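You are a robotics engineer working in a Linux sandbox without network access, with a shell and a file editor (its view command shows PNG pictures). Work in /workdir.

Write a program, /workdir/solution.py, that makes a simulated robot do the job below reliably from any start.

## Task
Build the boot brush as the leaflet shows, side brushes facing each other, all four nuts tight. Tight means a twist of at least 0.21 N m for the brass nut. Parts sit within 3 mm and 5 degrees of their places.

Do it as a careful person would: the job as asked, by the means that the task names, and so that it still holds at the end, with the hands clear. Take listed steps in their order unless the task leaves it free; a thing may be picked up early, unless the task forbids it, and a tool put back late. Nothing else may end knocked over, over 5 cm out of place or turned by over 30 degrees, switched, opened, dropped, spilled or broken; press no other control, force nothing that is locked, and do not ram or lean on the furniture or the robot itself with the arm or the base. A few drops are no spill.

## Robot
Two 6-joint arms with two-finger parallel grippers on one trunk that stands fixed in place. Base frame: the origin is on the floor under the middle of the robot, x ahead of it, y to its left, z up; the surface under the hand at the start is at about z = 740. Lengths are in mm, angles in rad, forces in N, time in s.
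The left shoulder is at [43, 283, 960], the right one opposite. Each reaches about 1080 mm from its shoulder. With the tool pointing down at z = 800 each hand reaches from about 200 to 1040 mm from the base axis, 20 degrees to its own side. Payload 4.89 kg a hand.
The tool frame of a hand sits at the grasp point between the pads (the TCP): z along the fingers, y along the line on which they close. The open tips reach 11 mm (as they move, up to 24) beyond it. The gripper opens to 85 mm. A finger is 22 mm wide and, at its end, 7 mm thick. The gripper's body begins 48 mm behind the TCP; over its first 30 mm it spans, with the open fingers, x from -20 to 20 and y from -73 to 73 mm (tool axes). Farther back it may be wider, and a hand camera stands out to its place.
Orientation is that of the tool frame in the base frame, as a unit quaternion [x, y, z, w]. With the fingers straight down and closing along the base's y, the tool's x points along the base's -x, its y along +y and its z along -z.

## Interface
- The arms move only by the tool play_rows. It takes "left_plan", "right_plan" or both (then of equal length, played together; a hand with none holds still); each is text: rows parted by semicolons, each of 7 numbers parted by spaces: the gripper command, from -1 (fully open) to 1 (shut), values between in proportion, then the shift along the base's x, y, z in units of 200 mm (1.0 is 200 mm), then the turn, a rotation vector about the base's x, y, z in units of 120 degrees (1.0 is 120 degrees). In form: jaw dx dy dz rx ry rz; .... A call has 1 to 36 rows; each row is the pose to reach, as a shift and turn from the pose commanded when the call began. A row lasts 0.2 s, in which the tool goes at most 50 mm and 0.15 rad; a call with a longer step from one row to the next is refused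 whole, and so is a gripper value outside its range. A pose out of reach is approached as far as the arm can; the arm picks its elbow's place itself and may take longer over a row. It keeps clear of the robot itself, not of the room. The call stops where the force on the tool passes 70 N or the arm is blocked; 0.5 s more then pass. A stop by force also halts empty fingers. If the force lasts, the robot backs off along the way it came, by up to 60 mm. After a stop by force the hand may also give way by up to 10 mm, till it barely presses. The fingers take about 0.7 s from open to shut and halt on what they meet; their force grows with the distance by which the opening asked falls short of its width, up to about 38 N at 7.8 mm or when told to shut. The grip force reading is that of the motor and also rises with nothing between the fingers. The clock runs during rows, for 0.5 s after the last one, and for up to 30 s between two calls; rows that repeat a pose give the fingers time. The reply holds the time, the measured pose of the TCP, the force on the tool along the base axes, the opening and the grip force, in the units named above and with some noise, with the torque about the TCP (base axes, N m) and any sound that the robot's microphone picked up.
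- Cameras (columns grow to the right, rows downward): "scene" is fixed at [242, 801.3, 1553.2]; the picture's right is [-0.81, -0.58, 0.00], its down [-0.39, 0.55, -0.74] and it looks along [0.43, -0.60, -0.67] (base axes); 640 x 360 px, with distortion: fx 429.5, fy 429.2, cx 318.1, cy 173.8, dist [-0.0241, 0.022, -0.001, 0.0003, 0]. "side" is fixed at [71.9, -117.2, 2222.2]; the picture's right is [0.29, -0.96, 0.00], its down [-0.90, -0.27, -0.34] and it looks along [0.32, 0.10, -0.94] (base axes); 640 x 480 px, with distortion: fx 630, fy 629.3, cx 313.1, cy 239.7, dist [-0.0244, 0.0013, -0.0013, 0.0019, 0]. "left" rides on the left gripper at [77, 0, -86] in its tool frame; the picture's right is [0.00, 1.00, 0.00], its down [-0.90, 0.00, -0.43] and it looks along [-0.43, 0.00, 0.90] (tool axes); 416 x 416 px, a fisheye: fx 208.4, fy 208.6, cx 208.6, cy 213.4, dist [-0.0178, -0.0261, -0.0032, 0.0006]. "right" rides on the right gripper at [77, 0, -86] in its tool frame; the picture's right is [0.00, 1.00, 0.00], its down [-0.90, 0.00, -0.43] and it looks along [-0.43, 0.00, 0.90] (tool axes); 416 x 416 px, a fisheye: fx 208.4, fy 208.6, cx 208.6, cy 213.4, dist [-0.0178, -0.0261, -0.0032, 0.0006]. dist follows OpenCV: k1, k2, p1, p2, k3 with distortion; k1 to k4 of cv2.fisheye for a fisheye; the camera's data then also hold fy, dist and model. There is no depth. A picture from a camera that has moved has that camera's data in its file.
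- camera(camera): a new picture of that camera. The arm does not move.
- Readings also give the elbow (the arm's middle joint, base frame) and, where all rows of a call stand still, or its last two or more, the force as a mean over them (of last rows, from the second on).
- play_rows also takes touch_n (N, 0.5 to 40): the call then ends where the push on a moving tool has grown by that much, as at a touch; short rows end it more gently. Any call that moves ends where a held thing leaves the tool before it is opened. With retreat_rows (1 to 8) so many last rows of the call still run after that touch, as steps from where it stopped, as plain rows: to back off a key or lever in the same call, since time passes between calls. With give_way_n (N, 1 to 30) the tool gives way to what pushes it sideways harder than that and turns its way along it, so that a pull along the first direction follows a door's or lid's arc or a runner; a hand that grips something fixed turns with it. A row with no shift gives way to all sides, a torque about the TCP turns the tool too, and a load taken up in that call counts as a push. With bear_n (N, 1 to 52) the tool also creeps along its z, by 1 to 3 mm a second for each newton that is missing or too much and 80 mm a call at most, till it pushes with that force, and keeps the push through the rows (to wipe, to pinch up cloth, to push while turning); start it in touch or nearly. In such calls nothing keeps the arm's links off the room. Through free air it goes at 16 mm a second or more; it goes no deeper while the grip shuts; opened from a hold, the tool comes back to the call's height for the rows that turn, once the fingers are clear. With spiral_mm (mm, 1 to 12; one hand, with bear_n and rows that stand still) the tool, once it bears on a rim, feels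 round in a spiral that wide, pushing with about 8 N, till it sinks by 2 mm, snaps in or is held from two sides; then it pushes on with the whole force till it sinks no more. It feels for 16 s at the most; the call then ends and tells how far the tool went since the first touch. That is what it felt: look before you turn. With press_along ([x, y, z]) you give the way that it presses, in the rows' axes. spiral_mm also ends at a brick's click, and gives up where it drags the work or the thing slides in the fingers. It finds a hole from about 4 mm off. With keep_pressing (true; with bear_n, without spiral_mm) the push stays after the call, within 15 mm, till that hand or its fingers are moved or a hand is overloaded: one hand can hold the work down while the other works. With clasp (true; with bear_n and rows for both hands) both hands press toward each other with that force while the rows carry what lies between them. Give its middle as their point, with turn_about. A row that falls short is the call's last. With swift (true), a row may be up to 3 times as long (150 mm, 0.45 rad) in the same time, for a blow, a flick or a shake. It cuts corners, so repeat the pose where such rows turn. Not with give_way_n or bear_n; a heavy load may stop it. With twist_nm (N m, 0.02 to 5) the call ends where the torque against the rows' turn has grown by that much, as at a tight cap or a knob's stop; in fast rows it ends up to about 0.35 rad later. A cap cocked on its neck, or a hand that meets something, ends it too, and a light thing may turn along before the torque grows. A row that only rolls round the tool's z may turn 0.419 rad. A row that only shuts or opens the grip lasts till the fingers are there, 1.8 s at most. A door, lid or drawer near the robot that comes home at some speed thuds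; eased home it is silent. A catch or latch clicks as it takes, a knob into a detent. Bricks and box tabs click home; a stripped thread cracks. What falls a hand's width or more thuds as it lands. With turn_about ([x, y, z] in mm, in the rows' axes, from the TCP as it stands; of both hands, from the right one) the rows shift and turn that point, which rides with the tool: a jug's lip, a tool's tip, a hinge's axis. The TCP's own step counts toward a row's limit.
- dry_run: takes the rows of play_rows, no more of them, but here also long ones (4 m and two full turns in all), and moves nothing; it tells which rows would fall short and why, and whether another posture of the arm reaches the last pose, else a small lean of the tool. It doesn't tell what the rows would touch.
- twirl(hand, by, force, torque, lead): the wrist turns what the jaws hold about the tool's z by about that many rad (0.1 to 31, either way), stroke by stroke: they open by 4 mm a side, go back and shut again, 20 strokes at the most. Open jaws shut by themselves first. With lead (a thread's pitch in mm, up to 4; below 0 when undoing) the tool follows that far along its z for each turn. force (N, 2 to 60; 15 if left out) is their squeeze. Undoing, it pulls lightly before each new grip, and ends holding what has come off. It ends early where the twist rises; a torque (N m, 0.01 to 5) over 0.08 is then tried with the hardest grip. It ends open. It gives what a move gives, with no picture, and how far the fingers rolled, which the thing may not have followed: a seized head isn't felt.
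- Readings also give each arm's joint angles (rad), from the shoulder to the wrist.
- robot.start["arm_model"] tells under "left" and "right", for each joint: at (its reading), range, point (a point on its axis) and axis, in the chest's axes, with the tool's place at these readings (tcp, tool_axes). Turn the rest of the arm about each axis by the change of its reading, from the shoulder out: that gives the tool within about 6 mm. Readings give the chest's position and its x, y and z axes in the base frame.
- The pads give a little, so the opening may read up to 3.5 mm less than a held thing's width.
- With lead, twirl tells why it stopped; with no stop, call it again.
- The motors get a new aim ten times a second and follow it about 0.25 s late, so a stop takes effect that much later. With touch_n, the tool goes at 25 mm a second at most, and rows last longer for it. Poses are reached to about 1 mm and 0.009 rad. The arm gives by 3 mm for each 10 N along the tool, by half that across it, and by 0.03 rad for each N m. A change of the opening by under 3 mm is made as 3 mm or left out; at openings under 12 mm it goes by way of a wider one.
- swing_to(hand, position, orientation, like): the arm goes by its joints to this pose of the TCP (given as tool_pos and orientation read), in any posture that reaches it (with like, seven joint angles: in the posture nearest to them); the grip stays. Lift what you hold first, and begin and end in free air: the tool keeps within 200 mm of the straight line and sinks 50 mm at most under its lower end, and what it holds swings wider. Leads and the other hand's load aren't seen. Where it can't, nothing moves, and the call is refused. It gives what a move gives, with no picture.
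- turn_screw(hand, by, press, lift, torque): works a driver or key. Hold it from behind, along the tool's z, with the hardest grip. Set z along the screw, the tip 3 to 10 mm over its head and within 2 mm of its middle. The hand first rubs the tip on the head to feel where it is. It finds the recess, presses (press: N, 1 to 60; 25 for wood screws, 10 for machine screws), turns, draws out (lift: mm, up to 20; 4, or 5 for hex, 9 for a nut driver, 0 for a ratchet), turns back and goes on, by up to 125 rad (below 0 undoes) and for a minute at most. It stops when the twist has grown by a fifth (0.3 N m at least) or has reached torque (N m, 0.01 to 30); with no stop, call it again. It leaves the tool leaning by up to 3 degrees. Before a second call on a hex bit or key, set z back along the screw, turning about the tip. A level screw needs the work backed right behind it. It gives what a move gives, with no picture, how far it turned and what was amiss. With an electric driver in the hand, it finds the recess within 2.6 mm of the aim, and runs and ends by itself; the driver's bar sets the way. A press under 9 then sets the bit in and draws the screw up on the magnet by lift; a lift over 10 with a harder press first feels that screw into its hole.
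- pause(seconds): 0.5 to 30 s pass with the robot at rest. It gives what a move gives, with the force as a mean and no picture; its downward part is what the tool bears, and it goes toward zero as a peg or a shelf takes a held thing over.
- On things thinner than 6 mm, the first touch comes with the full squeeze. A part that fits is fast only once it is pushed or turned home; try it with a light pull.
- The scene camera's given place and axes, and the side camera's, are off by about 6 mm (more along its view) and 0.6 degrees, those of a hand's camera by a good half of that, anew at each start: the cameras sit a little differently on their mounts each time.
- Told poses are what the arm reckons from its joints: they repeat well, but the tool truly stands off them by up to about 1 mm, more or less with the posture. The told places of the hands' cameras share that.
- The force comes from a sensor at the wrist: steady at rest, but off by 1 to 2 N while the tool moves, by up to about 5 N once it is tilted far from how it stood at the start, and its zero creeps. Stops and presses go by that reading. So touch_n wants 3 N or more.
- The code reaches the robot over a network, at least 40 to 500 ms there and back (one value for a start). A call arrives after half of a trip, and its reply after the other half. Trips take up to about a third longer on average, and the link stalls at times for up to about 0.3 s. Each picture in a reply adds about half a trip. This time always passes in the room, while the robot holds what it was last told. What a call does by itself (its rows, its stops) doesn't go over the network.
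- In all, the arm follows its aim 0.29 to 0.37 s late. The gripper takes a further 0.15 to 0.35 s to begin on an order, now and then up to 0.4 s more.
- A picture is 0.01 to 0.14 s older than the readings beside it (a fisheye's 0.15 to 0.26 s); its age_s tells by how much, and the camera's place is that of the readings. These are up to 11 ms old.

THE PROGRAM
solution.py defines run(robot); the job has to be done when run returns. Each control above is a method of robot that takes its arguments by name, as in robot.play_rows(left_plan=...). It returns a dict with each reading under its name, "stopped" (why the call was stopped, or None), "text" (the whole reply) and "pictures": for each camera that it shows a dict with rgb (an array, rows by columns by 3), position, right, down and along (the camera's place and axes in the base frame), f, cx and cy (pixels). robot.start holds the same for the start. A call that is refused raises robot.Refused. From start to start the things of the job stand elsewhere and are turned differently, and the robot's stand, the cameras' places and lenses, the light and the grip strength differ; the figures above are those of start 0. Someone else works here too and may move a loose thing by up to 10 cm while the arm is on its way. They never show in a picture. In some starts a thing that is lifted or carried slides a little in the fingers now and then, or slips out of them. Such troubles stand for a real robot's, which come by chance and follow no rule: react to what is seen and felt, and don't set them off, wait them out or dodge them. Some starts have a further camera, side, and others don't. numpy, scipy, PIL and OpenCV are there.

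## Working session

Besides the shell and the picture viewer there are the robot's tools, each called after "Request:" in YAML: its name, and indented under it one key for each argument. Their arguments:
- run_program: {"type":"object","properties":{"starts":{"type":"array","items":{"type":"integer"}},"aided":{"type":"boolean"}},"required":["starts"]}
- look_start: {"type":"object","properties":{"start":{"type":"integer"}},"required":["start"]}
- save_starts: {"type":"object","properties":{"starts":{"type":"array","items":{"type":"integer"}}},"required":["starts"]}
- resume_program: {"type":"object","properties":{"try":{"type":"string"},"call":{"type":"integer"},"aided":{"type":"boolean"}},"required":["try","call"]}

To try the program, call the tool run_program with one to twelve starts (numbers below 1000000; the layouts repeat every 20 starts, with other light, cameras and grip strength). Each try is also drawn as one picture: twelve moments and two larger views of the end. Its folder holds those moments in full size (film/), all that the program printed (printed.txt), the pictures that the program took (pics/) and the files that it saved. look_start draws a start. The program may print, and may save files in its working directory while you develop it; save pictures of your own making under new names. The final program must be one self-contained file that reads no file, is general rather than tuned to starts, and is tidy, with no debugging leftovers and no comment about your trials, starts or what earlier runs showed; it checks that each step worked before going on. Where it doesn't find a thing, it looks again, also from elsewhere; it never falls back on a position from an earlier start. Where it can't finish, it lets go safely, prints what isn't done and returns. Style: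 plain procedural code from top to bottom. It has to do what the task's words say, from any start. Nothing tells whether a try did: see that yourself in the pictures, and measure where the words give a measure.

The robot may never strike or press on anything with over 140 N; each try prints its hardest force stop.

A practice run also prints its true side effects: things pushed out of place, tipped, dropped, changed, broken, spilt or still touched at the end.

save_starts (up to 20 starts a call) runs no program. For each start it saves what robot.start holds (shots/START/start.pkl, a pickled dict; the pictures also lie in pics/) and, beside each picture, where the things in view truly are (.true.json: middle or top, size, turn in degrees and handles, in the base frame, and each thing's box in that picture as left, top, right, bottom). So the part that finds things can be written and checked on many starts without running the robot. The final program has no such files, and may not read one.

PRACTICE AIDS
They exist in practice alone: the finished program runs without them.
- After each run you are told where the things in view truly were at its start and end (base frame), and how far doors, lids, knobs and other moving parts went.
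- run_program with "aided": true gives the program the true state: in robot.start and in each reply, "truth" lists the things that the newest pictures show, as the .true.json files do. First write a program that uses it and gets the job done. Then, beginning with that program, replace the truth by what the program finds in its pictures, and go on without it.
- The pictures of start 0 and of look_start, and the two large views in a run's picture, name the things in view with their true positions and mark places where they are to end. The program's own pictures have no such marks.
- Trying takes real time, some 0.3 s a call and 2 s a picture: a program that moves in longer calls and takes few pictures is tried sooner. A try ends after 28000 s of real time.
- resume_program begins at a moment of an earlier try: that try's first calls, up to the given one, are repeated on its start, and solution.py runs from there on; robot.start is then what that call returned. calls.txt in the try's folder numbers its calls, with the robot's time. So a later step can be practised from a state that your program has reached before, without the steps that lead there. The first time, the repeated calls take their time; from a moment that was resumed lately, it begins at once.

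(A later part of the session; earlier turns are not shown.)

```bash
cd /workdir; cat src/20_vision.py
```

```text
# ---------------------------------------------------------------- pictures

def nominal_mount():
    """The hand camera's axes (right, down, along) and place in the hand's frame."""
    mount = frame(-77, 0, 86)
    mount[:3, :3] = [[0, 0.90316, 0.4293], [1, 0, 0], [0, 0.4293, -0.90316]]
    return mount


def make_view(arm, picture, hand, gap):
    """A hand camera's picture, its colours scaled so that the table looks alike in all."""
    rgb = picture["rgb"].astype(np.float32)
    red, green, blue = np.moveaxis(rgb, -1, 0)
    table = (blue > 1.12 * red + 6) & (green > red) & (blue > 50)
    if table.sum() > 500:
        rgb *= (TABLE_COLOUR / np.median(rgb[table], 0)).astype(np.float32)
    hand = hand.copy()
    axes = np.c_[picture["right"], picture["down"], picture["along"]]
    hand[:3, :3] = Rotation.from_matrix(axes @ nominal_mount()[:3, :3].T).as_matrix()
    return SimpleNamespace(
        arm=arm, rgb=rgb, hand=hand, gap=gap, held=[], dist=np.array(picture["dist"]),
        focal=np.array([picture["f"], picture["fy"]]), middle=np.array([picture["cx"], picture["cy"]]))


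def project(view, points):
    """Pixels of points that are given in the camera's frame."""
    across = norm(points[..., :2], axis=-1) + 1e-9
    angle = np.arctan2(across, points[..., 2])
    bend = np.polyval([*view.dist[::-1], 1], np.minimum(angle, 1.3) ** 2)
    return points[..., :2] * (angle * bend / across)[..., None] * view.focal + view.middle


def sample(image, pixels, mode=cv2.INTER_LINEAR):
    pixels = pixels.astype(np.float32)
    return cv2.remap(image, pixels[..., 0], pixels[..., 1], mode)


def in_picture(view, pixels):
    size = np.array(view.rgb.shape[1::-1])
    return norm(pixels - size / 2, axis=-1) < 0.47 * size.min()


def grown(boxes, by):
    return [(middle, half + by) for middle, half in boxes]


def finger_boxes(job, view):
    return boxes_at(inv(job.mount[view.arm]), grown(hand_boxes(view.gap), 1.5))


def own_boxes(job, view):
    """What the hand and its load put in the way of its camera, in the camera's frame."""
    return finger_boxes(job, view) + boxes_at(inv(job.mount[view.arm]), grown(view.held, 2))


def camera_pose(job, view):
    return view.hand @ job.mount[view.arm]


def materials(rgb):
    """For each material, how much each pixel looks like it, from 0 to 1."""
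    red, green, blue = np.moveaxis(rgb, -1, 0)
    total = red + green + blue + 6
    warm, yellow, light = (red - blue) / total, (green - (red + blue) / 2) / total, total / 3

    def over(value, low, high):
        return np.clip((value - low) / (high - low), 0, 1)

    wood = over(warm, 0.0, 0.08) * over(yellow, 0.04, 0.02)
    grey = over(warm, -0.11, -0.075) * over(warm, 0.09, 0.04)
    return {
        "table": over(warm, -0.06, -0.11) * over(light, 30, 50),
        "steel": grey * over(light, 100, 140),
        "paper": over(warm, -0.08, -0.04) * over(warm, 0.14, 0.09) * over(light, 90, 125),
        "brass": over(warm, 0.03, 0.12) * over(yellow, 0.015, 0.04),
        "beech": wood * over(yellow, -0.03, -0.015) * over(light, 70, 100),
        "board": wood * over(yellow, -0.005, -0.02) * over(light, 40, 58),
        "bristle": wood * over(warm, 0.1, 0.17) * over(light, 85, 62),
        "black": over(warm, -0.1, -0.05) * over(warm, 0.2, 0.13) * over(light, 60, 42),
        "hole": over(light, 60, 35),
    }


# ---------------------------------------------------------------- fitting a shape to its edges

def contour(edges, pose):
    """Where the edges run as the camera sees them, the way out from them, and which can show."""
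    corner, face, side = edges[:, :3], edges[:, 3:6], edges[:, 6:9]
    sight = unit(inv(pose)[:3, 3] - corner)
    facing, siding = ((normal * sight).sum(1, keepdims=True) for normal in (face, side))
    bulge = unit(np.where(facing * siding < 0, abs(siding) * face + abs(facing) * side, side))
    sharp = edges[:, 10:11] > 0
    shows = np.where(sharp, facing > 0.1, facing * siding < 0)
    return corner + edges[:, 11:] * (bulge - face - side), np.where(facing > 0, side, face), shows[:, 0]


def find_edges(view, shape, pose, blockers, reach):
    """Seek the shape's edges within reach pixels of where its pose in the camera puts them.

    Returns the points met, their pixels, the way out in the picture, and for all that were
    sought whether they were met and whether they bound the shape's length and its width.
    """
    edges = shape.edges
    points, outward, shows = contour(edges, pose)
    pixels = project(view, moved(pose, points))
    outside = moved(pose, edges[:, :3] + 1.2 * (edges[:, 3:6] + edges[:, 6:9]))
    shows &= in_picture(view, pixels) & ~hidden(outside, grown(boxes_at(pose, shape.boxes), -0.2))
    shows &= ~hidden(outside * np.where(edges[:, 9:10] == UNBLUE, 10, 1), blockers)
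    edges, points, outward, pixels = edges[shows], points[shows], outward[shows], pixels[shows]
    if not len(edges):
        return points, pixels, pixels, np.zeros((0, 3), bool)
    tangent, out = (unit(project(view, moved(pose, points + 0.1 * way)) - pixels)
                    for way in (np.cross(edges[:, 3:6], edges[:, 6:9]), outward))
    normal = tangent[:, ::-1] * [1, -1]
    normal *= np.sign((out * normal).sum(1))[:, None]

    blur = max(0.65, reach / 3.5)
    rim = int(10 * blur)
    steps = np.arange(-4 * reach - rim, 4 * reach + rim + 1) / 4
    grid = pixels[:, None] + normal[:, None] * steps[:, None]
    colours = sum(sample(view.rgb, grid + s * tangent[:, None], cv2.INTER_CUBIC) for s in (-0.7, 0.7)) / 2
    red, blue, shade = colours[..., 0], colours[..., 2], edges[:, 9:10].astype(int)
    profile = np.choose(shade, [red, red - 0.63 * blue, np.minimum(red, blue), -blue])
    fall = -4 * gaussian_filter1d(profile, 4 * blur, axis=1, order=1)
    before, after = np.roll(fall, 1, 1), np.roll(fall, -1, 1)
    table_beyond = np.roll(blue > 1.15 * red + 3, -int(4 * blur + 4), 1)
    peak = ((fall > before) & (fall >= after) & (fall * blur > 2.3) & (abs(steps) <= reach)
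            & (table_beyond | (shade != UNBLUE)))
    best = np.arange(len(edges)), (peak * fall / (1 + 0.7 * (steps / reach) ** 2)).argmax(1)
    offset = steps[best[1]] + ((before - after) / (8 * (before - 2 * fall + after) - 1e-9))[best]
    met, way = peak[best], abs(edges[:, 3:5] + edges[:, 6:8])
    return points[met], (pixels + normal * offset[:, None])[met], normal[met], np.c_[met, way > 0.6]


def fit_edges(views, shape, placing, blockers, spread, reaches):
    """Fit the parameters of placing(x, view), the shape's pose in that view's camera.

    spread is how far each parameter is expected to be from zero. Returns the
    parameters and the match: the share of the edges in view that were met within a pixel,
    lengthwise or across, whichever is less.
    """
    spread = np.array(spread, float)
    x = np.zeros(len(spread))
    for reach in reaches:
        found = [find_edges(view, shape, placing(x, view), blocks, reach)
                 for view, blocks in zip(views, blockers)]

        def misses(at):
            return np.concatenate([((project(view, moved(placing(at, view), points)) - pixels) * normal).sum(1)
                                   for view, (points, pixels, normal, _) in zip(views, found)])

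        miss = misses(x)
        slope = np.stack([(misses(x + d) - miss) / 1e-3 for d in np.diag(spread) * 1e-3], 1)
        step = np.zeros(len(x))
        for _ in range(6):
            weight = 1 / (1 + ((miss + slope @ step) / (0.25 * reach)) ** 2)
            step = -np.linalg.solve(slope.T @ (slope * weight[:, None]) + np.eye(len(x)),
                                    slope.T @ (miss * weight) + x / spread)
        x = x + step * spread
    met, *groups = np.concatenate([f[3] for f in found]).T
    met[met.copy()] = np.abs(misses(x)) < 1
    return x, min(met[group].sum() / max(6, group.sum()) for group in groups)


def scene_boxes(job, without=()):
    return job.walls + [b for thing in job.things if not any(thing is t for t in without) and thing.holder is None
                        for b in boxes_at(thing.pose, SHAPES[thing.kind].boxes)]


def blockers_of(job, view, thing):
    others = grown(scene_boxes(job, [thing]), 1)
    return own_boxes(job, view) + boxes_at(inv(camera_pose(job, view)), others)


def fit_standing(job, views, thing, reaches=(7, 4, 2.5, 1.5, 1.5), spread=(10, 10, 0.05, 0.15)):
    """Refine the place and heading of a thing that stands level. Returns its pose and the match."""
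    def placing(x, view):
        return inv(camera_pose(job, view)) @ frame(*x[:3]) @ thing.pose @ frame(yaw=x[3])

    x, match = fit_edges(views, SHAPES[thing.kind], placing,
                         [blockers_of(job, view, thing) for view in views], spread, reaches)
    return frame(*x[:3]) @ thing.pose @ frame(yaw=x[3]), match


def fit_held(job, view, thing):
    """The pose in the hand of a thing just gripped: the fingers centre it, but not along their width."""
    def placing(x, _):
        return inv(job.mount[view.arm]) @ frame(*x) @ thing.pose

    x, _ = fit_edges([view], SHAPES[thing.kind], placing, [finger_boxes(job, view)],
                     (2, 0.1, 0.05, 0.002), (5, 2.5, 1.5, 1.5))
    return frame(*x) @ thing.pose


def fit_mount(job, views, base):
    """Fit the base's pose together with the true seat of the camera that took the views."""
    arm = views[0].arm

    def placing(x, view):
        return inv(camera_pose(job, view) @ frame(*x[4:])) @ frame(*x[:3]) @ base.pose @ frame(yaw=x[3])

    x, match = fit_edges(views, SHAPES["base"], placing, [blockers_of(job, view, base) for view in views],
                         [10, 10, 5, 0.1, 3, 3, 3, 0.007, 0.007, 0.007], (9, 6, 4, 2.5, 1.5, 1.5))
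    return frame(*x[:3]) @ base.pose @ frame(yaw=x[3]), job.mount[arm] @ frame(*x[4:]), match


# ---------------------------------------------------------------- finding things

CELL = 2.5
GRID = np.meshgrid(np.arange(180, 1100, CELL), np.arange(-780, 820, CELL))


def plan_maps(job, views, height):
    """Maps of each material at this height over the table, and of where the air is free."""
    xs, ys = GRID[0][0], GRID[1][:, 0]
    grid = np.stack([*GRID, np.full(GRID[0].shape, job.table + height)], -1)
    sums, weights = {}, np.full(grid.shape[:2], 1e-3, np.float32)
    free = np.zeros(grid.shape[:2], np.float32)
    for view in views:
        camera = camera_pose(job, view)
        near = np.s_[slice(*np.searchsorted(ys, camera[1, 3] + np.array([-420, 420]))),
                     slice(*np.searchsorted(xs, camera[0, 3] + np.array([-420, 420])))]
        points = moved(inv(camera), grid[near])
        pixels = project(view, points)
        steep = (camera[2, 3] - job.table - height) / norm(points, axis=-1)
        weight = sample(view.clear, pixels) * np.clip((steep - 0.66) / 0.34, 0, 1) ** 2
        for name, likeness in view.materials.items():
            seen = sample(likeness, pixels)
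            sums.setdefault(name, np.zeros_like(free))[near] += weight * seen
            if name == "table":
                free[near] = np.maximum(free[near], seen * (weight > 0.02))
        weights[near] += weight
    return {name: total / weights for name, total in sums.items()}, free


def mark_materials(job, view):
    """Add to a view the materials that it shows and the pixels that the hand leaves clear."""
    view.materials = materials(cv2.GaussianBlur(view.rgb, (0, 0), 0.7))
    rows, columns = np.indices(view.rgb.shape[:2])
    view.clear = in_picture(view, np.stack([columns, rows], -1)).astype(np.float32)
    for part in own_boxes(job, view):
        hull = cv2.convexHull(project(view, skin([part], 12)).round().astype(np.int32))
        cv2.fillConvexPoly(view.clear, hull, 0)


def stencil(rectangles, yaw, x, y, margin):
    """How far each of the cells x, y lies in the rectangles, grown by the margin and turned by yaw."""
    along, across = x * np.cos(yaw) + y * np.sin(yaw), y * np.cos(yaw) - x * np.sin(yaw)
    inside = [np.minimum.reduce([along - x0, x1 - along, across - y0, y1 - across])
              for x0, x1, y0, y1 in rectangles]
    return np.clip((np.max(inside, 0) + margin) / CELL + 0.5, 0, 1).astype(np.float32)


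def candidates(maps, shape):
    """The places where the maps look most like the shape from above: score, x, y, yaw."""
    rectangles = [face[1] for face in shape.faces]
    radius = int(max(np.hypot(max(-r[0], r[1]), max(-r[2], r[3])) for r in rectangles) / CELL) + 7
    cells = np.meshgrid(*[np.arange(-radius, radius + 1) * CELL] * 2)
    free = maps[min(face[2] for face in shape.faces)][1]
    best, best_yaw = np.zeros_like(free), np.zeros_like(free)

    def mean_under(image, mask):
        return np.maximum(cv2.filter2D(image, -1, mask / mask.sum(), borderType=cv2.BORDER_CONSTANT), 0)

    for yaw in np.radians(shape.yaws):
        shares = [mean_under(maps[height][0][material], stencil([bounds], yaw, *cells, -1.5))
                  for material, bounds, height in shape.faces]
        score = np.sqrt(np.min(shares, 0) * np.mean(shares, 0))
        if all(face[0] != "table" for face in shape.faces):
            score *= mean_under(free, stencil(rectangles, yaw, *cells, 10) - stencil(rectangles, yaw, *cells, 2.5)) ** 2
        best_yaw[score > best] = yaw
        best = np.maximum(best, score)
    found = []
    for _ in range(shape.count + 3):
        at = np.unravel_index(best.argmax(), best.shape)
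        x, y = GRID[0][at], GRID[1][at]
        found.append((best[at], x, y, best_yaw[at]))
        best *= 1 - stencil(rectangles, best_yaw[at], GRID[0] - x, GRID[1] - y, 10)
    return found


def nearest_views(job, views, pose, count=3):
    return sorted(views, key=lambda view: norm((camera_pose(job, view) @ frame(z=80) - pose)[:2, 3]))[:count]


def overlaps(job, thing):
    """Whether the thing would stand inside another one."""
    others = scene_boxes(job, [thing])
    return distance(skin(boxes_at(thing.pose, grown(SHAPES[thing.kind].boxes, -2)), 6), others) < 0


def missing(job, kind):
    return SHAPES[kind].count - sum(thing.kind == kind for thing in job.things)


def new_thing(kind, pose):
    """A thing in the room; while a hand holds it, its pose is given in that hand's frame."""
    return SimpleNamespace(kind=kind, pose=pose, holder=None, seat=None, home=None, width=None)


def forget(job, thing):
    job.things = [other for other in job.things if other is not thing]


def put_at(job, thing, pose):
    """Note a thing's new pose; what is built on the base goes along with it."""
    if thing is job.base:
        for other in job.things:
            if other.seat is not None:
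                other.pose = pose @ inv(thing.pose) @ other.pose
    thing.pose = pose


def find_base(job, views):
    """Note where the views show the base. Returns whether they do."""
    shape, fits, before = SHAPES["base"], [], job.base.pose
    for _, x, y, yaw in candidates({BOARD_TOP: plan_maps(job, views, BOARD_TOP)}, shape):
        for flip in shape.flips:
            put_at(job, job.base, frame(x, y, job.table, yaw) @ flip)
            fits.append(fit_standing(job, nearest_views(job, views, job.base.pose), job.base))
    pose, match = max(fits, key=lambda fit: fit[1])
    put_at(job, job.base, pose if match > 0.35 else before)
    return match > 0.35


def find_things(job, views):
    """Forget the loose things that are no longer in their places, and add those that the views show."""
    for thing in job.things:
        if thing is not job.base and thing.seat is None and thing.holder is None:
            thing.pose, match = fit_standing(job, nearest_views(job, views, thing.pose), thing)
            if match < 0.5:
                forget(job, thing)
    shapes = {kind: shape for kind, shape in SHAPES.items() if missing(job, kind)}
    maps = {height: plan_maps(job, views, height)
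            for height in {face[2] for shape in shapes.values() for face in shape.faces}}
    found = []
    for kind, shape in shapes.items():
        for score, x, y, yaw in candidates(maps, shape):
            for flip in shape.flips:
                thing = new_thing(kind, frame(x, y, job.table, yaw) @ flip)
                if score > 0.1 and not overlaps(job, thing):
                    thing.pose, match = fit_standing(job, nearest_views(job, views, thing.pose), thing)
                    found.append((match * score ** 0.3, thing))
    for merit, thing in sorted(found, key=lambda entry: -entry[0]):
        if merit > 0.35 and missing(job, thing.kind) and not overlaps(job, thing):
            job.things.append(thing)


def find_table(job, views):
    """Note the table top as a box, and the room beyond its ends and its far edge as walls."""
    seen = (plan_maps(job, views, 0)[0]["table"] > 0.7).astype(np.uint8)
    _, labels, sizes, _ = cv2.connectedComponentsWithStats(cv2.erode(seen, np.ones((5, 5), np.uint8)))
    top = labels == 1 + sizes[1:, cv2.CC_STAT_AREA].argmax()
    middle, size, degrees = cv2.minAreaRect(np.c_[GRID[0][top], GRID[1][top]].astype(np.float32))
    quarters = round(degrees / 90)
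    x, y = np.roll(size, quarters) / 2
    pose = frame(*middle, job.table, np.radians(degrees - 90 * quarters))
    job.top = boxes_at(pose, [box(-x, x, -y, y, -20, 0)])
    job.walls = boxes_at(pose, [box(x + 80, x + 600, -y - 600, y + 600, 0, 1000)]
                         + [box(-x - 500, x + 80, s * (y + 100), s * (y + 600), 0, 1000) for s in (-1, 1)])
```

```bash
cd /workdir; cat src/25_fallen.py; cat src/30_motion.py
```

```text
# ---------------------------------------------------------------- finding a part that has fallen
# It may lie in any way, so it is painted over the pictures, piece by piece, till it covers what they show.

def block(x, y0, y1, z0, z1):
    return np.array([(a, b, c) for a in (-x, x) for b in (y0, y1) for c in (z0, z1)], float)


def drum(x, radius, z0, z1):
    return np.concatenate([circle(x, 0, z, radius, 0, 12)[:, :3] for z in (z0, z1)])


# The corners and the material of each convex piece, in their order along the axis that is given first.
PIECES = {
    "sole brush": (2, [(block(55, -18, 18, 0, 14), "beech"), (block(50, -16.5, 16.5, 14, 40), "bristle")]),
    "heel bar": (2, [(drum(x, 3, 0, 0), "hole") for x in (-45, 45)] + [(block(60, -8, 8, 0, 33), "steel")]),
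    "cheek": (1, [(block(70, -16, -1, 0, 105), "beech"), (block(70, -1, 16, 0, 45), "beech")]
              + [(block(20, -1, 16, 45, 105) + (x, 0, 0), "beech") for x in (-50, 50)]),
    "side brush": (1, [(block(36, -6, 6, 0, 59), "board"), (block(25, 6, 38, 4, 55), "black")]),
    "top rail": (2, [(block(70, -16, 16, 0, 8), "steel")]),
    "nut": (2, [(drum(0, 8.5, 0, 6), "brass"), (drum(0, 14.7, 6, 14), "brass")]),
}
CORNERS = {kind: np.concatenate([corners for corners, _ in pieces]) for kind, (_, pieces) in PIECES.items()}
LIES = [frame(roll=quarters * np.pi / 2) for quarters in range(4)] + [frame(pitch=s * np.pi / 2) for s in (-1, 1)]
PATCH = np.meshgrid(*[np.arange(-125, 126, 1.25)] * 2)


def middle_of(kind):
    return (CORNERS[kind].min(0) + CORNERS[kind].max(0)) / 2


def laid(kind, turn, x, y, z):
    """The part's pose when it is turned so, with its middle over x, y and its lowest point at z."""
    pose = turn @ frame(*-middle_of(kind))
    return frame(x - turn[0, 3], y - turn[1, 3], z - moved(pose, CORNERS[kind])[:, 2].min()) @ pose


def stare(job, view, thing):
    """Redraw a view as if the camera were aimed at the thing. Returns that camera, its range and,
    for each material, how far each spot speaks for or against a part of it being there."""
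    into = inv(camera_pose(job, view))
    sight, aim = moved(into @ thing.pose, middle_of(thing.kind)), np.eye(4)
    aim[:3, :3] = Rotation.align_vectors([sight], [(0, 0, 1)])[0].as_matrix()
    rays = moved(aim, np.dstack([*PATCH, np.full(PATCH[0].shape, norm(sight))]))
    pixels = project(view, rays)
    like = materials(sample(cv2.GaussianBlur(view.rgb, (0, 0), 0.5), pixels))

    def meets(boxes):
        return hidden(4 * rays.reshape(-1, 3), boxes).reshape(rays.shape[:2])

    board, *studs = boxes_at(into @ job.base.pose, grown(SHAPES["base"].boxes, 2))
    known = own_boxes(job, view) + studs + boxes_at(into, grown(scene_boxes(job, [thing, job.base]), 1.5))
    open_view = in_picture(view, pixels) & ~meets(known)
    on_table = open_view & meets(boxes_at(into, job.top)) & ~meets([board])
    on_board = open_view & meets(boxes_at(into @ job.base.pose, [box(-120, 120, -109, 81, 22, 23)]))
    signs = {name: on_table * ((1 - like["table"]) * (0.4 + 0.6 * like[name]) - like["table"])
             + on_board * (like[name] - like["board"]) for _, name in PIECES[thing.kind][1]}
    signs["hole"] = 3.0 * open_view * like["hole"]
    return inv(aim) @ into, norm(sight), {name: sign.astype(np.float32) for name, sign in signs.items()}


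def cover(stares, kind, pose):
    """The area in mm2 that speaks for the part having this pose, less what speaks against it, as a mean of the views."""
    axis, pieces = PIECES[kind]
    total = 0.0
    for into, reach, signs in stares:
        canvas, seen = np.zeros(PATCH[0].shape, np.uint8), into @ pose
        backward = (seen[:3, axis] @ seen[:3, 3]) > 0
        for number, (corners, name) in sorted(enumerate(pieces, 1), key=lambda piece: piece[0], reverse=bool(backward)):
            points = moved(seen, corners)
            spots = ((points[:, :2] * reach / points[:, 2:] + 125) * 16 / 1.25).astype(np.int32)
            if name == "steel":
                cv2.fillConvexPoly(canvas, cv2.convexHull(spots), 0, shift=4)
                spots = spots[np.argsort(corners @ pose[2, :3])[-4:]]
            cv2.fillConvexPoly(canvas, cv2.convexHull(spots), number, shift=4)
        total += sum(signs[name][canvas == number].sum() for number, (_, name) in enumerate(pieces, 1))
    return total * 1.25 ** 2 / len(stares)


def nudge(stares, kind, pose, free, steps):
    """Shift and turn the pose while that makes it cover more. free: 3 keeps it level, 6 lets it lean and rise."""
    arm = norm(np.ptp(CORNERS[kind], axis=0)) / 2
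    turn = pose @ frame(*middle_of(kind))
    x = np.array([*turn[:2, 3], 0, moved(pose, CORNERS[kind])[:, 2].min(), 0, 0])

    def posed(at):
        return laid(kind, frame(0, 0, 0, *at[[2, 4, 5]] / arm) @ turn, *at[[0, 1, 3]])

    best = cover(stares, kind, pose)
    for step in steps:
        for _ in range(8):
            before = best
            for shift in np.r_[np.eye(6)[:free], -np.eye(6)[:free]] * step:
                score = cover(stares, kind, posed(x + shift))
                if score > best:
                    best, x = score, x + shift
            if best == before:
                break
    return best, posed(x)


def fit_fallen(job, views, thing):
    """How a part lies that is near the thing's pose. Returns the area that speaks for it, and the pose."""
    kind, stares = thing.kind, [stare(job, view, thing) for view in views]
    x, y, _ = moved(thing.pose, middle_of(kind))
    ground = job.table + BOARD_TOP * (distance(np.array([[x, y, job.table + 9]]), boxes_at(job.base.pose, SHAPES["base"].boxes)) < 0)
    level = []
    for lie in LIES:
        poses = [laid(kind, frame(yaw=yaw) @ lie, x, y, ground) for yaw in np.arange(24) * np.pi / 12]
        best = np.argmax([cover(stares, kind, pose) for pose in poses])
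        level += [nudge(stares, kind, poses[(best + k) % 24], 3, (8, 3)) for k in (0, 6, 12, 18)]
    fits = []
    for _, pose in sorted(level, key=lambda fit: -fit[0])[:6]:
        fits.append(nudge(stares, kind, pose, 3, (1.5, 0.6)))
        score, pose = nudge(stares, kind, pose, 6, (5, 2, 0.8))
        fits.append((0.95 * score, pose))
    thing.fits = fits
    return max(fits, key=lambda fit: fit[0])


# ---------------------------------------------------------------- moving the arms

class Trouble(Exception):
    """A step did not work out."""


def hand_pose(job, arm):
    pose = frame(*job.read[arm + "_tool_pos"])
    pose[:3, :3] = Rotation.from_quat(job.read[arm + "_orientation"]).as_matrix() @ np.diag([-1.0, 1, -1])
    return pose


def gap_of(job, arm):
    return job.read[arm + "_finger_gap"]


def play(job, arm, poses, **options):
    """Play the poses as rows. Returns why the robot stopped short, or None."""
    for first in range(0, len(poses), 20):
        aim, rows = job.aim[arm], []
        for pose in poses[first:first + 20]:
            turn = Rotation.from_matrix(pose[:3, :3] @ aim[:3, :3].T).as_rotvec() / (2 * np.pi / 3)
            rows.append(" ".join(f"{v:.5f}" for v in (job.jaw[arm], *(pose - aim)[:3, 3] / 200, *turn)))
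        job.read = job.robot.play_rows(**{arm + "_plan": ";".join(rows)}, **options)
        job.aim[arm] = hand_pose(job, arm) if job.read["stopped"] else pose
        load = held_by(job, arm)
        if load and gap_of(job, arm) < load.width - 6:
            forget(job, load)
            raise Trouble(f"the {load.kind} slipped out of the {arm} hand")
        if job.read["stopped"]:
            return job.read["stopped"]
    return None


def set_gap(job, arm, gap):
    """Open the fingers to this gap; at 0 they shut with their whole force."""
    job.jaw[arm] = float(np.clip(1 - gap / 42.6, -1, 1))
    play(job, arm, [job.aim[arm]])


def azimuth(arm, position):
    """The direction in which the arm stretches to hold its hand over this position."""
    x, y = position[0] - 60, position[1] - ARMS[arm] * 420
    return np.arctan2(y, x) + ARMS[arm] * np.arcsin(min(1, 133 / np.hypot(x, y)))


def wrist_of(pose):
    return moved(pose, (0, 0, 242))


def wrist_turn(arm, pose):
    return wrap(coords(pose)[3] - azimuth(arm, wrist_of(pose)))


def tilt_of(pose):
    return np.arccos(np.clip(pose[2, 2], -1, 1))


def between(arm, start, end, step=45.0):
    """Row poses along the straight line, the wrist turning within its range."""
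    a, b = coords(start), coords(end)
    for row, pose in ((a, start), (b, end)):
        row[3] = wrist_turn(arm, pose) + azimuth(arm, wrist_of(pose)) - azimuth(arm, row)

    def rows(count):
        return [row + (0, 0, 0, azimuth(arm, row), 0, 0) for row in np.linspace(a, b, count + 1)]

    swing = 20 * np.abs(np.diff(rows(20), axis=0))[:, 3:].sum(1).max()
    return [frame(*row) for row in rows(int(max(norm(b[:3] - a[:3]) / step, swing / 0.13)) + 1)[1:]]


def move(job, arm, *goals, step=45.0, rest=0):
    """Go through the goals in straight lines, through air that should be free."""
    poses = [job.aim[arm]]
    for goal in goals:
        if len(poses) == 1 or not np.allclose(goal, poses[-1]):
            poses += between(arm, poses[-1], goal, step)
    stopped = play(job, arm, poses[1:] + poses[-1:] * rest)
    if stopped or norm((hand_pose(job, arm) - poses[-1])[:3, 3]) > 4:
        job.aim[arm] = hand_pose(job, arm)
        raise Trouble(f"the {arm} hand did not get through: {stopped or 'out of reach'}")


def held_by(job, arm):
    return next((thing for thing in job.things if thing.holder == arm), None)


def load_boxes(job, arm):
    thing = held_by(job, arm)
    return boxes_at(thing.pose, SHAPES[thing.kind].boxes) if thing else []


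def take_view(job, arm, settle=False):
    if settle:
        play(job, arm, [job.aim[arm]] * 2)
    picture = job.robot.camera(camera=arm)["pictures"][arm]
    view = make_view(arm, picture, hand_pose(job, arm), gap_of(job, arm))
    view.held = load_boxes(job, arm)
    return view


# ---------------------------------------------------------------- keeping clear

SURVEY_HEIGHT, TALLEST_PART = 315.0, 105.0
SURVEY_SHIFTS = [(0, 0), (70, 110), (-110, -60)]


def stretch(arm, pose):
    """How far the forearm's end is from the shoulder when the hand has this pose."""
    plane = frame(60, ARMS[arm] * 420, 960, azimuth(arm, wrist_of(pose)))
    end = wrist_of(pose) - 100 * unit(np.cross(plane[:3, 1], pose[:3, 2]))
    return norm(moved(inv(plane), end)[[0, 2]])


def in_reach(arm, pose, spare=15):
    """Whether the arm can take this pose, clear of its own shoulder and of the other arm."""
    tilt, ends = tilt_of(pose), np.array([pose[:2, 3], wrist_of(pose)[:2]]) * (1, ARMS[arm])
    return (tilt < 0.96 and 150 + 30 * tilt < stretch(arm, pose) < 817 - spare
            and abs(wrist_turn(arm, pose)) < 2.85 - 0.15 * tilt and (ends > (200, -310)).all()
            and norm(ends[1] - (60, 420)) > 235 + spare and norm(ends - (60, -420), axis=1).min() > 325 + spare)


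def hand_skin(gap, load=()):
    return np.r_[skin(hand_boxes(gap) + list(load), 6), skin(WRIST_BOXES, 9)]


FOREARM_SKIN = skin([box(-160, 45, -55, 55, -60, 58), box(-160, -45, 55, 180, -60, 58)], 20)


def clearance(arm, pose, points, obstacles):
    """The least distance of the hand's points and of the forearm from the obstacles, 60 at most."""
    forearm = frame(*wrist_of(pose), azimuth(arm, wrist_of(pose)))
    points = np.r_[moved(pose, points), moved(forearm, FOREARM_SKIN * (1, ARMS[arm], 1))]
    low, high = points.min(0) - 60, points.max(0) + 60
    least = 60.0
    for middle, half in obstacles:
        extent = np.abs(middle[:3, :3]) @ half
        if (middle[:3, 3] + extent > low).all() and (middle[:3, 3] - extent < high).all():
            near = points[(np.abs(points - middle[:3, 3]) < extent + least).all(1)]
            if len(near):
                least = min(least, distance(near, [(middle, half)]))
    return least


def at_height(pose, z):
    return raised(pose, z - pose[2, 3])


def lowest_level(job, arm, start, end, low, points):
    """The lowest height from low up at which the hand gets from start to end with room to spare."""
    obstacles = scene_boxes(job)
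    if norm((end - start)[:2, 3]) > 120:
        obstacles.append(box(0, 1500, -1000, 1000, job.table, job.table + TALLEST_PART))
    for z in np.arange(low, job.table + 480, 15):
        way = between(arm, at_height(start, z), at_height(end, z), 25)
        if not all(in_reach(arm, pose, 5) for pose in [at_height(start, z), *way]):
            break
        if all(clearance(arm, pose, points, obstacles) > 20 for pose in way):
            return z
    return None


def follow(job, arm, way, rest):
    """Go along the way; a load is lifted slowly to its first point."""
    if held_by(job, arm) and way[0][2, 3] > job.aim[arm][2, 3] + 1:
        move(job, arm, way[0], step=18)
    move(job, arm, *way, rest=rest)


def travel(job, arm, goal, rest=0):
    """Go up, across and down to the goal, if need be by way of a place nearer to the robot."""
    start, points = job.aim[arm], hand_skin(gap_of(job, arm), load_boxes(job, arm))
    if norm((goal - start)[:2]) < 1.5:
        return move(job, arm, goal, rest=rest)
    z = lowest_level(job, arm, start, goal, max(start[2, 3], goal[2, 3]), points)
    if z:
        return follow(job, arm, [at_height(start, z), at_height(goal, z), goal], rest)
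    for x in (650, 500, 380):
        for y in (start[1, 3], goal[1, 3], ARMS[arm] * 250):
            hub = frame(x, y, 0, azimuth(arm, (x, y)) + (wrist_turn(arm, start) + wrist_turn(arm, goal)) / 2)
            z = lowest_level(job, arm, start, hub, start[2, 3], points)
            then = z and lowest_level(job, arm, hub, goal, goal[2, 3], points)
            if then:
                return follow(job, arm, [at_height(start, z), at_height(hub, z), at_height(hub, then),
                                         at_height(goal, then), goal], rest)
    raise Trouble(f"no clear way for the {arm} hand")


def rise(job, arm):
    """Take the hand straight up, as far toward the height for looking round as it can go."""
    start = job.aim[arm]
    for z in np.arange(job.table + SURVEY_HEIGHT, start[2, 3], -15):
        if in_reach(arm, at_height(start, z), 5):
            return move(job, arm, at_height(start, z), step=20)


def park(job, arm):
    goal = frame(370, ARMS[arm] * 500, job.table + SURVEY_HEIGHT)
    if norm((job.aim[arm] - goal)[:3, 3]) > 5:
        travel(job, arm, goal)


def make_room(job, arm):
    """Take the other hand out of this one's way."""
    park(job, next(other for other in ARMS if other != arm))


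def give_of(job, arm):
    """How far the hand is held up above where it is told to be: a measure of how hard it bears."""
    return (hand_pose(job, arm) - job.aim[arm])[2, 3]


def lower(job, arm, goal, force, step=2.0):
    """Go slowly down to the goal, or till the hand bears on something. Returns how far above the goal it stays."""
    for _ in range(8):
        if not play(job, arm, between(arm, job.aim[arm], goal, step), touch_n=force):
            break
        play(job, arm, [at_height(job.aim[arm], max(job.aim[arm][2, 3] - 3.5, goal[2, 3]))] * 2)
        if give_of(job, arm) > 1.6:
            break
    z = hand_pose(job, arm)[2, 3]
    if give_of(job, arm) > 1:
        play(job, arm, [at_height(job.aim[arm], z - 0.4)])
    return z - goal[2, 3]


def land(job, arm, goal, points, within):
    """Come down on the goal again and again till these points of the hand are within so much of it."""
    aim = goal
    for attempt in range(10):
        move(job, arm, *[raised(aim, 3)] * (attempt > 0), aim, rest=1)
        miss = (moved(hand_pose(job, arm), points) - moved(goal, points))[:, :2]
        if norm(miss, axis=1).max() < within * (1 + 0.1 * attempt):
            break
        error = coords(hand_pose(job, arm)) - coords(goal)
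        aim = frame(*(coords(aim) - 0.4 * np.r_[error[:2], 0, wrap(error[3]), 0, 0]))
```

```bash
cd /workdir; cat src/40_job.py
```

```text
# ---------------------------------------------------------------- looking round

def views_from(job, arm, poses):
    """Pictures from those of the poses that the hand can take."""
    views, points = [], hand_skin(gap_of(job, arm), load_boxes(job, arm))
    for pose in poses:
        if in_reach(arm, pose) and clearance(arm, pose, points, scene_boxes(job)) > 20:
            travel(job, arm, pose, rest=3)
            views.append(take_view(job, arm))
    return views


def survey(job, shift):
    """Pictures of the whole table from above, by both hands."""
    views = []
    for arm, side in ARMS.items():
        make_room(job, arm)
        spots = np.add([(470, 450), (750, 450), (750, 270), (730, 90), (470, 90), (470, 270)], shift)
        views += views_from(job, arm, [frame(x, side * y, job.table + SURVEY_HEIGHT) for x, y in spots])
    for view in views:
        mark_materials(job, view)
    return views


def calibrate(job, arm):
    """Find how the camera sits on the hand, from views all round the base."""
    x, y, _ = moved(job.base.pose, (0, -14, 0))
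    make_room(job, arm)
    stances = ((-2, 0, 210, 0), (-1, 20, 260, 0.3), (0, 0, 210, 0), (0, 90, 220, -0.45), (1, 20, 260, 0.3), (2, 0, 210, 0))
    views = views_from(job, arm, [frame(x, y, job.table + height, yaw + azimuth(arm, (x, y))) @ frame(-back, pitch=pitch)
                                  for yaw, back, height, pitch in stances])
    pose, mount, match = fit_mount(job, views, job.base) if len(views) > 2 else (None, None, 0)
    if match < 0.7:
        raise Trouble("the base does not look as it should")
    job.base.pose, job.mount[arm] = pose, mount
    job.calibrated[arm] = pose[2, 3]
    job.table = np.mean(list(job.calibrated.values()))


def take_stock(job):
    """Free both hands and find everything on the table anew, from other places too if need be."""
    free_hands(job)
    views = []
    for shift in SURVEY_SHIFTS:
        views += survey(job, shift)
        find_table(job, views)
        if find_base(job, views):
            find_things(job, views)
            if len(job.calibrated) < len(ARMS):
                for arm in reversed(ARMS):
                    calibrate(job, arm)
                find_things(job, views)
            if not any(missing(job, kind) for kind in SHAPES):
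                break
    if not job.calibrated:
        raise Trouble("the base is nowhere to be seen")


def look_at(job, arm, thing, poses):
    """Measure where a thing stands, and make sure that the last view still agrees. Returns the views."""
    views = views_from(job, arm, poses)
    if not views:
        raise Trouble(f"no view of the {thing.kind}")
    pose, match = fit_standing(job, views, thing)
    put_at(job, thing, pose)
    last_pose, last_match = fit_standing(job, views[-1:], thing)
    if min(match, last_match) < 0.25 or norm((last_pose - pose)[:3, 3]) > 4:
        raise Trouble(f"the {thing.kind} is not where it was")
    return views


# ---------------------------------------------------------------- picking up and setting down

def holds(x, y, z, width, turns, back=0.0, margin=14.0):
    """Grips at a point of a part: the hand's pose on it, what lies between the fingers and how far they open."""
    return [SimpleNamespace(pose=frame(x, y, z, np.radians(turn)) @ frame(back), width=width, gap=min(85, width + margin))
            for turn in turns]


# grips: how the part is held to fit it. slide: how far along it the fingers may take it just
# to carry it. entry: how far over its seat it first meets its guides. short: how far over
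# its seat the fingers have to let it go. guides: how far out the points lie that must line up.
HANDLING = {
    "sole brush": SimpleNamespace(grips=holds(0, 0, 28, 36, (0, 180), back=8), slide=30, entry=10, short=0, guides=35),
    "heel bar": SimpleNamespace(grips=holds(0, 0, 32, 16, (0, 180)), slide=35, entry=16, short=0, guides=45),
    "cheek": SimpleNamespace(grips=holds(0, -8.5, 99, 15, (0, 180), margin=12), slide=14, entry=130, short=0, guides=55),
    "side brush": SimpleNamespace(grips=holds(0, 0, 61, 72, (90, 270)), slide=0, entry=60, short=17, guides=36),
    "top rail": SimpleNamespace(grips=holds(0, 0, 24.4, 32, (0, 180)), slide=40, entry=25, short=0, guides=55),
    "nut": SimpleNamespace(grips=holds(0, 0, 26.5, 30, range(0, 360, 45)), slide=0, entry=17, short=0, guides=0),
}


def spare_grips(kind):
    """Further grips, off the middle or leaning, that do for carrying a part out of a tight place."""
    how, spare = HANDLING[kind], []
    for grip in how.grips + (holds(0, 16, 65, 44, (0, 180)) if kind == "side brush" else []):
        for slide in {-how.slide, 0, how.slide}:
            for lean in (-0.45, 0, 0.45):
                pose = grip.pose @ frame(slide, z=6 * abs(lean), pitch=lean)
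                spare.append(SimpleNamespace(pose=pose, width=grip.width, gap=grip.gap))
    return spare


def room_at(job, arm, pose, gap, load=(), without=()):
    """The hand's clearance on its way straight down to the pose; below zero if it is out of reach."""
    if not (in_reach(arm, pose) and in_reach(arm, raised(pose, 100))):
        return -50
    points, obstacles = hand_skin(gap, load), scene_boxes(job, without)
    return min(clearance(arm, raised(pose, height), points, obstacles) for height in (0, 30, 60, 100))


def pick(job, arm, thing, grip):
    make_room(job, arm)
    set_gap(job, arm, 85)
    above = raised(thing.pose @ grip.pose, 65)
    if not any(clearance(arm, pose, hand_skin(85), scene_boxes(job)) > 20 for pose in (above, raised(above, 60))):
        above = raised(above, 70)
    look_at(job, arm, thing, [above @ frame(60, z=30), raised(above, 60), above])
    goal = thing.pose @ grip.pose
    set_gap(job, arm, grip.gap)
    travel(job, arm, raised(goal, 65))
    if lower(job, arm, goal, 6, 4) > 2:
        raise Trouble(f"the fingers met something on their way down to the {thing.kind}")
    land(job, arm, goal, [(0, 0, 0)], 0.5)
    set_gap(job, arm, 0)
    if abs(gap_of(job, arm) - grip.width) > 3.5:
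        set_gap(job, arm, grip.gap)
        raise Trouble(f"the fingers did not close on the {thing.kind}")
    x, _, z, _, pitch, _ = coords(inv(hand_pose(job, arm)) @ goal)
    thing.home, thing.width = thing.pose, gap_of(job, arm)
    thing.pose, thing.holder = frame(x, 0, z, pitch=pitch) @ inv(grip.pose), arm
    if any(grip is other for other in HANDLING[thing.kind].grips):
        thing.pose = fit_held(job, take_view(job, arm), thing)
    move(job, arm, raised(goal, 25), step=15, rest=2)
    check_hold(job, arm)


def check_hold(job, arm):
    thing = held_by(job, arm)
    if abs(gap_of(job, arm) - thing.width) > 1.5:
        raise Trouble(f"the {thing.kind} has slid in the fingers")


def set_down(job, arm, place):
    """Stand what the hand holds on the table, feeling for the touch."""
    thing = held_by(job, arm)
    goal = place @ inv(thing.pose)
    make_room(job, arm)
    travel(job, arm, raised(goal, 45))
    lower(job, arm, raised(goal, -5), 6)
    thing.pose, thing.holder = place, None
    set_gap(job, arm, min(85, thing.width + 12))
    move(job, arm, raised(job.aim[arm], 65), step=15)


def free_hands(job):
    """Put what the hands hold back where it came from, and raise them."""
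    for arm in ARMS:
        if held_by(job, arm):
            set_down(job, arm, held_by(job, arm).home)
    for arm in ARMS:
        rise(job, arm)
        set_gap(job, arm, 85)


def over_table(job, point, margin):
    middle, half = job.top[0]
    return (np.abs(moved(inv(middle), (*point[:2], 0)))[:2] < half[:2] - margin).all()


def free_place(job, arm):
    """A roomy pose on the table for what the hand holds, in easy reach of both arms if there is one."""
    thing, obstacles, spots, places = held_by(job, arm), scene_boxes(job), [], []
    for x in range(280, 900, 25):
        for y in range(-550, 551, 25):
            hand = frame(x, y, job.table + 120, azimuth(arm, (x, y)))
            if in_reach(arm, hand, 40) and over_table(job, (x, y), 85):
                room = distance(np.array([[x, y, job.table + 10], [x, y, job.table + 120]]), obstacles)
                shared = all(in_reach(other, hand, 50) for other in ARMS)
                spots.append((min(room, 130) + 60 * shared - abs(y) / 50, x, y, shared))
    for _, x, y, shared in sorted(spots, reverse=True)[:30:2]:
        for turn in np.arange(-1.5, 1.6, 0.5):
            place = frame(x, y, job.table, azimuth(arm, (x, y)) + turn + coords(thing.pose)[3])
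            room = room_at(job, arm, place @ inv(thing.pose), min(85, thing.width + 12), load_boxes(job, arm))
            if room > 8:
                places.append((min(room, 35) + 20 * shared - abs(turn), place))
    if not places:
        raise Trouble(f"no room to set the {thing.kind} down")
    return max(places, key=lambda entry: entry[0])[1]


# ---------------------------------------------------------------- fitting a part

def search_pattern(guides):
    """Shifts of a part to try in turn, nearest first."""
    shifts = [frame()]
    for radius, count in ((0.65, 6), (1.3, 10)):
        shifts += [frame(radius * np.cos(a), radius * np.sin(a)) for a in np.arange(count) * 2 * np.pi / count]
        if guides:
            shifts += [frame(yaw=sign * radius / guides) for sign in (-1, 1)]
    return shifts


def enter(job, arm, thing, seat):
    """Feel the held part onto its guides with light touches, lifting it between them."""
    how = HANDLING[thing.kind]
    guides = moved(thing.pose, [(-how.guides, 0, 0), (how.guides, 0, 0)])
    check_hold(job, arm)
    if lower(job, arm, seat @ frame(z=how.entry + 1.5) @ inv(thing.pose), 6) > 1.5:
        raise Trouble(f"the {thing.kind} hangs lower in the fingers than it did")
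    for shift in search_pattern(how.guides):
        land(job, arm, seat @ shift @ frame(z=how.entry + 1.5) @ inv(thing.pose), guides, 0.3)
        start = job.aim[arm]
        for depth in (3.2, 5, 7.5):
            play(job, arm, [raised(start, -depth)] * 2)
            if give_of(job, arm) > 2.2:
                break
        else:
            return
        move(job, arm, start)
    raise Trouble(f"the {thing.kind} did not go on")


def line_up(job, arm, thing, seat):
    """Bring the held part over its seat and measure that from close by. Returns the seat's pose."""
    how, base = HANDLING[thing.kind], job.base
    high = base.pose @ seat @ frame(z=max(STUD_TOP + 25 - seat[2, 3], how.entry + 25)) @ inv(thing.pose)
    views = look_at(job, arm, base, [high @ frame(y=side) for side in (-50, 50, 0)])
    near = base.pose @ seat @ frame(z=how.entry + 12) @ inv(thing.pose)
    travel(job, arm, at_height(near, high[2, 3]))
    if lower(job, arm, near, 8, 5) > 2:
        raise Trouble(f"the {thing.kind} met something on its way down")
    views += [take_view(job, arm, settle=True)]
    put_at(job, base, fit_standing(job, views, base, (2.5, 1.5, 1.5), (1, 1, 0.05, 0.005))[0])
    if thing.kind != "side brush":
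        return base.pose @ seat
    cheek = min((t for t in job.things if t.kind == "cheek"), key=lambda t: norm((t.pose - near)[:2, 3]))
    return fit_standing(job, views, cheek, (4, 2.5, 1.5, 1.5), (1, 1, 0.05, 0.01))[0] @ IN_SLOT


def press_home(job, arm, thing, goal):
    """Slide the part down its guides, let go and press on its top, which also tells its height."""
    how, grip = HANDLING[thing.kind], inv(thing.pose)
    end = at_height(job.aim[arm], (goal @ grip)[2, 3] + how.short)
    if lower(job, arm, raised(end, -3 * (not how.short)), 8) > 11:
        raise Trouble(f"the {thing.kind} did not go all the way down")
    thing.holder = None
    set_gap(job, arm, thing.width + 5)
    top = goal[2, 3] + max(middle[2, 3] + half[2] for middle, half in SHAPES[thing.kind].boxes) + tip_reach(0)
    move(job, arm, at_height(job.aim[arm], top + how.short + 14), step=15)
    set_gap(job, arm, 0)
    proud = lower(job, arm, at_height(job.aim[arm], top - 4), 8) - 4
    move(job, arm, at_height(job.aim[arm], top + how.short + 25), step=15)
    if abs(proud) > 2.5:
        set_gap(job, arm, thing.width + 8)
        lower(job, arm, at_height(end, (goal @ grip)[2, 3] + max(proud, how.short)), 6)
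        set_gap(job, arm, 0)
        thing.holder = arm
        raise Trouble(f"the {thing.kind} stands {proud:.0f} mm off its seat")


def screw_down(job, arm, thing, goal):
    """Turn the nut down its thread till it is tight, setting the hand to its height again and again."""
    grip = goal @ inv(thing.pose)
    lower(job, arm, at_height(job.aim[arm], grip[2, 3] + THREAD - 1), 5, 1)
    forget(job, thing)
    set_gap(job, arm, 44)
    rolled, misses, stops = 0.0, 0, 0
    while rolled < 80 and misses < 3 and stops < 3:
        left = max(0, THREAD - PITCH * rolled / (2 * np.pi))
        move(job, arm, frame(*goal[:2, 3], grip[2, 3] + left, coords(job.aim[arm])[3]), rest=1)
        job.read = job.robot.twirl(hand=arm, by=10, lead=PITCH, torque=NUT_TORQUE)
        job.aim[arm], stopped = hand_pose(job, arm), job.read["stopped"] or ""
        rolled += job.read["fingers rolled"]
        misses += "nothing" in stopped
        stops += bool(stopped)
        set_gap(job, arm, 44)
        if "torque asked" in stopped and PITCH * rolled / (2 * np.pi) > THREAD - 1.2:
            break
    else:
        if misses == 3:
            raise Trouble("the nut is not on its stud")
        job.flaws.append("a nut is on its stud, but may not be tight")
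    job.things.append(thing)
    move(job, arm, raised(job.aim[arm], 40), step=15)


def fit(job, arm, thing, seat):
    goal = line_up(job, arm, thing, seat)
    enter(job, arm, thing, goal)
    (screw_down if thing.kind == "nut" else press_home)(job, arm, thing, goal)
    thing.pose, thing.holder, thing.seat = goal, None, seat


# ---------------------------------------------------------------- the order of work

def strain(arm, pose):
    """How awkward a pose is for the arm."""
    return 0.7 * abs(wrist_turn(arm, pose)) + max(0, stretch(arm, pose) - 650) / 25


def ways_to_pick(job, thing, grips):
    """The arms and grips that can take the thing, each with its merit."""
    ways = []
    for arm in ARMS:
        for grip in grips:
            pose = thing.pose @ grip.pose
            room = room_at(job, arm, pose, grip.gap, without=[thing])
            if room > 3:
                ways.append((min(room, 12) - strain(arm, raised(pose, 100)) - norm(coords(grip.pose)[[0, 4]] * (0.05, 6)),
                             arm, grip))
    return ways


def ways_to_seat(job, kind, arm, grip, seats):
    """The seats, turned as the part allows, to which the arm can bring it in this grip, each with its merit."""
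    how, ways = HANDLING[kind], []
    for number, seat in enumerate(seats):
        for spin in {"cheek": [0], "side brush": [0], "nut": range(0, 360, 90)}.get(kind, [0, 180]):
            turned = seat @ frame(yaw=np.radians(spin))
            end = job.base.pose @ turned @ grip.pose
            if in_reach(arm, raised(end, max(STUD_TOP - seat[2, 3], how.entry) + 25)):
                room = room_at(job, arm, raised(end, how.short), grip.width + 5)
                ways.append((min(room, 8) - strain(arm, raised(end, how.entry)), number, turned))
    return ways


def loose_parts(job):
    return [thing for thing in job.things if thing.kind in HANDLING and thing.seat is None]


def choose(job, kind, seats):
    """The loose part, the arm, the grip and the seat that leave the hand most room, or None."""
    grips, ways = HANDLING[kind].grips, []
    ends = {(arm, id(grip)): ways_to_seat(job, kind, arm, grip, seats) for arm in ARMS for grip in grips}
    for thing in loose_parts(job):
        for merit, arm, grip in ways_to_pick(job, thing, grips) if thing.kind == kind else []:
            ways += [(merit + more, thing, arm, grip, number, seat) for more, number, seat in ends[arm, id(grip)]]
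    return max(ways, key=lambda way: way[0])[1:] if ways else None


def rearrange(job, kind):
    """Carry a part of this kind, or else its nearest neighbour, to a better place."""
    wanted = [thing for thing in loose_parts(job) if thing.kind == kind]
    if not wanted:
        raise Trouble(f"no {kind} is to be seen")
    for thing in sorted(loose_parts(job), key=lambda thing: min(norm((thing.pose - w.pose)[:2, 3]) for w in wanted)):
        ways = ways_to_pick(job, thing, spare_grips(thing.kind))
        if ways:
            _, arm, grip = max(ways, key=lambda way: way[0])
            pick(job, arm, thing, grip)
            return set_down(job, arm, free_place(job, arm))
    raise Trouble(f"no hand can get at the {kind}")


THREAD, PITCH, NUT_TORQUE = 7.5, 1.25, 0.3
IN_SLOT = frame(0, 5.5, 45)
STEPS = [
    ("sole brush", [frame(0, 0, BOARD_TOP)]),
    ("sole brush", [frame(0, y, BOARD_TOP) for y in (-52, 52)]),
    ("heel bar", [frame(0, -97, BOARD_TOP)]),
    ("cheek", [frame(100 * side, 0, BOARD_TOP, side * np.pi / 2) for side in (-1, 1)]),
    ("side brush", [frame(100 * side, 0, BOARD_TOP, side * np.pi / 2) @ IN_SLOT for side in (-1, 1)]),
    ("top rail", [frame(100 * side, 0, BOARD_TOP + 105, np.pi / 2) for side in (-1, 1)]),
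    ("nut", [frame(x, y, BOARD_TOP + 113) for x, y in STUDS]),
]


def fit_next(job, kind, seats):
    """Fit one part of this kind and strike its seat from the list. Returns whether that worked."""
    for _ in range(10):
        try:
            if not job.known:
                take_stock(job)
                job.known = True
            way = choose(job, kind, seats)
            if way:
                thing, arm, grip, number, seat = way
                pick(job, arm, thing, grip)
                fit(job, arm, thing, seat)
                del seats[number]
                return True
            rearrange(job, kind)
        except (Trouble, job.robot.Refused) as trouble:
            print(f"Looking again: {trouble}.")
            job.known = False
    return False


def run(robot):
    base = new_thing("base", frame(z=-1000))
    job = SimpleNamespace(robot=robot, read=robot.start, table=740.0, top=[], walls=[], base=base, things=[base],
                          known=False, calibrated={}, flaws=[],
                          mount={arm: nominal_mount() for arm in ARMS}, jaw={arm: -1.0 for arm in ARMS})
    job.aim = {arm: hand_pose(job, arm) for arm in ARMS}
    steps = [(kind, list(seats)) for kind, seats in STEPS]
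    for kind, seats in steps:
        while seats and fit_next(job, kind, seats):
            pass
        if seats:
            break
    try:
        free_hands(job)
        for arm in ARMS:
            park(job, arm)
    except (Trouble, robot.Refused) as trouble:
        job.flaws.append(str(trouble))
    job.flaws += [f"{len(seats)} x {kind} not fitted" for kind, seats in steps if seats]
    print("Not done: " + "; ".join(job.flaws) if job.flaws else "The boot brush is built and all four nuts are tight.")
```

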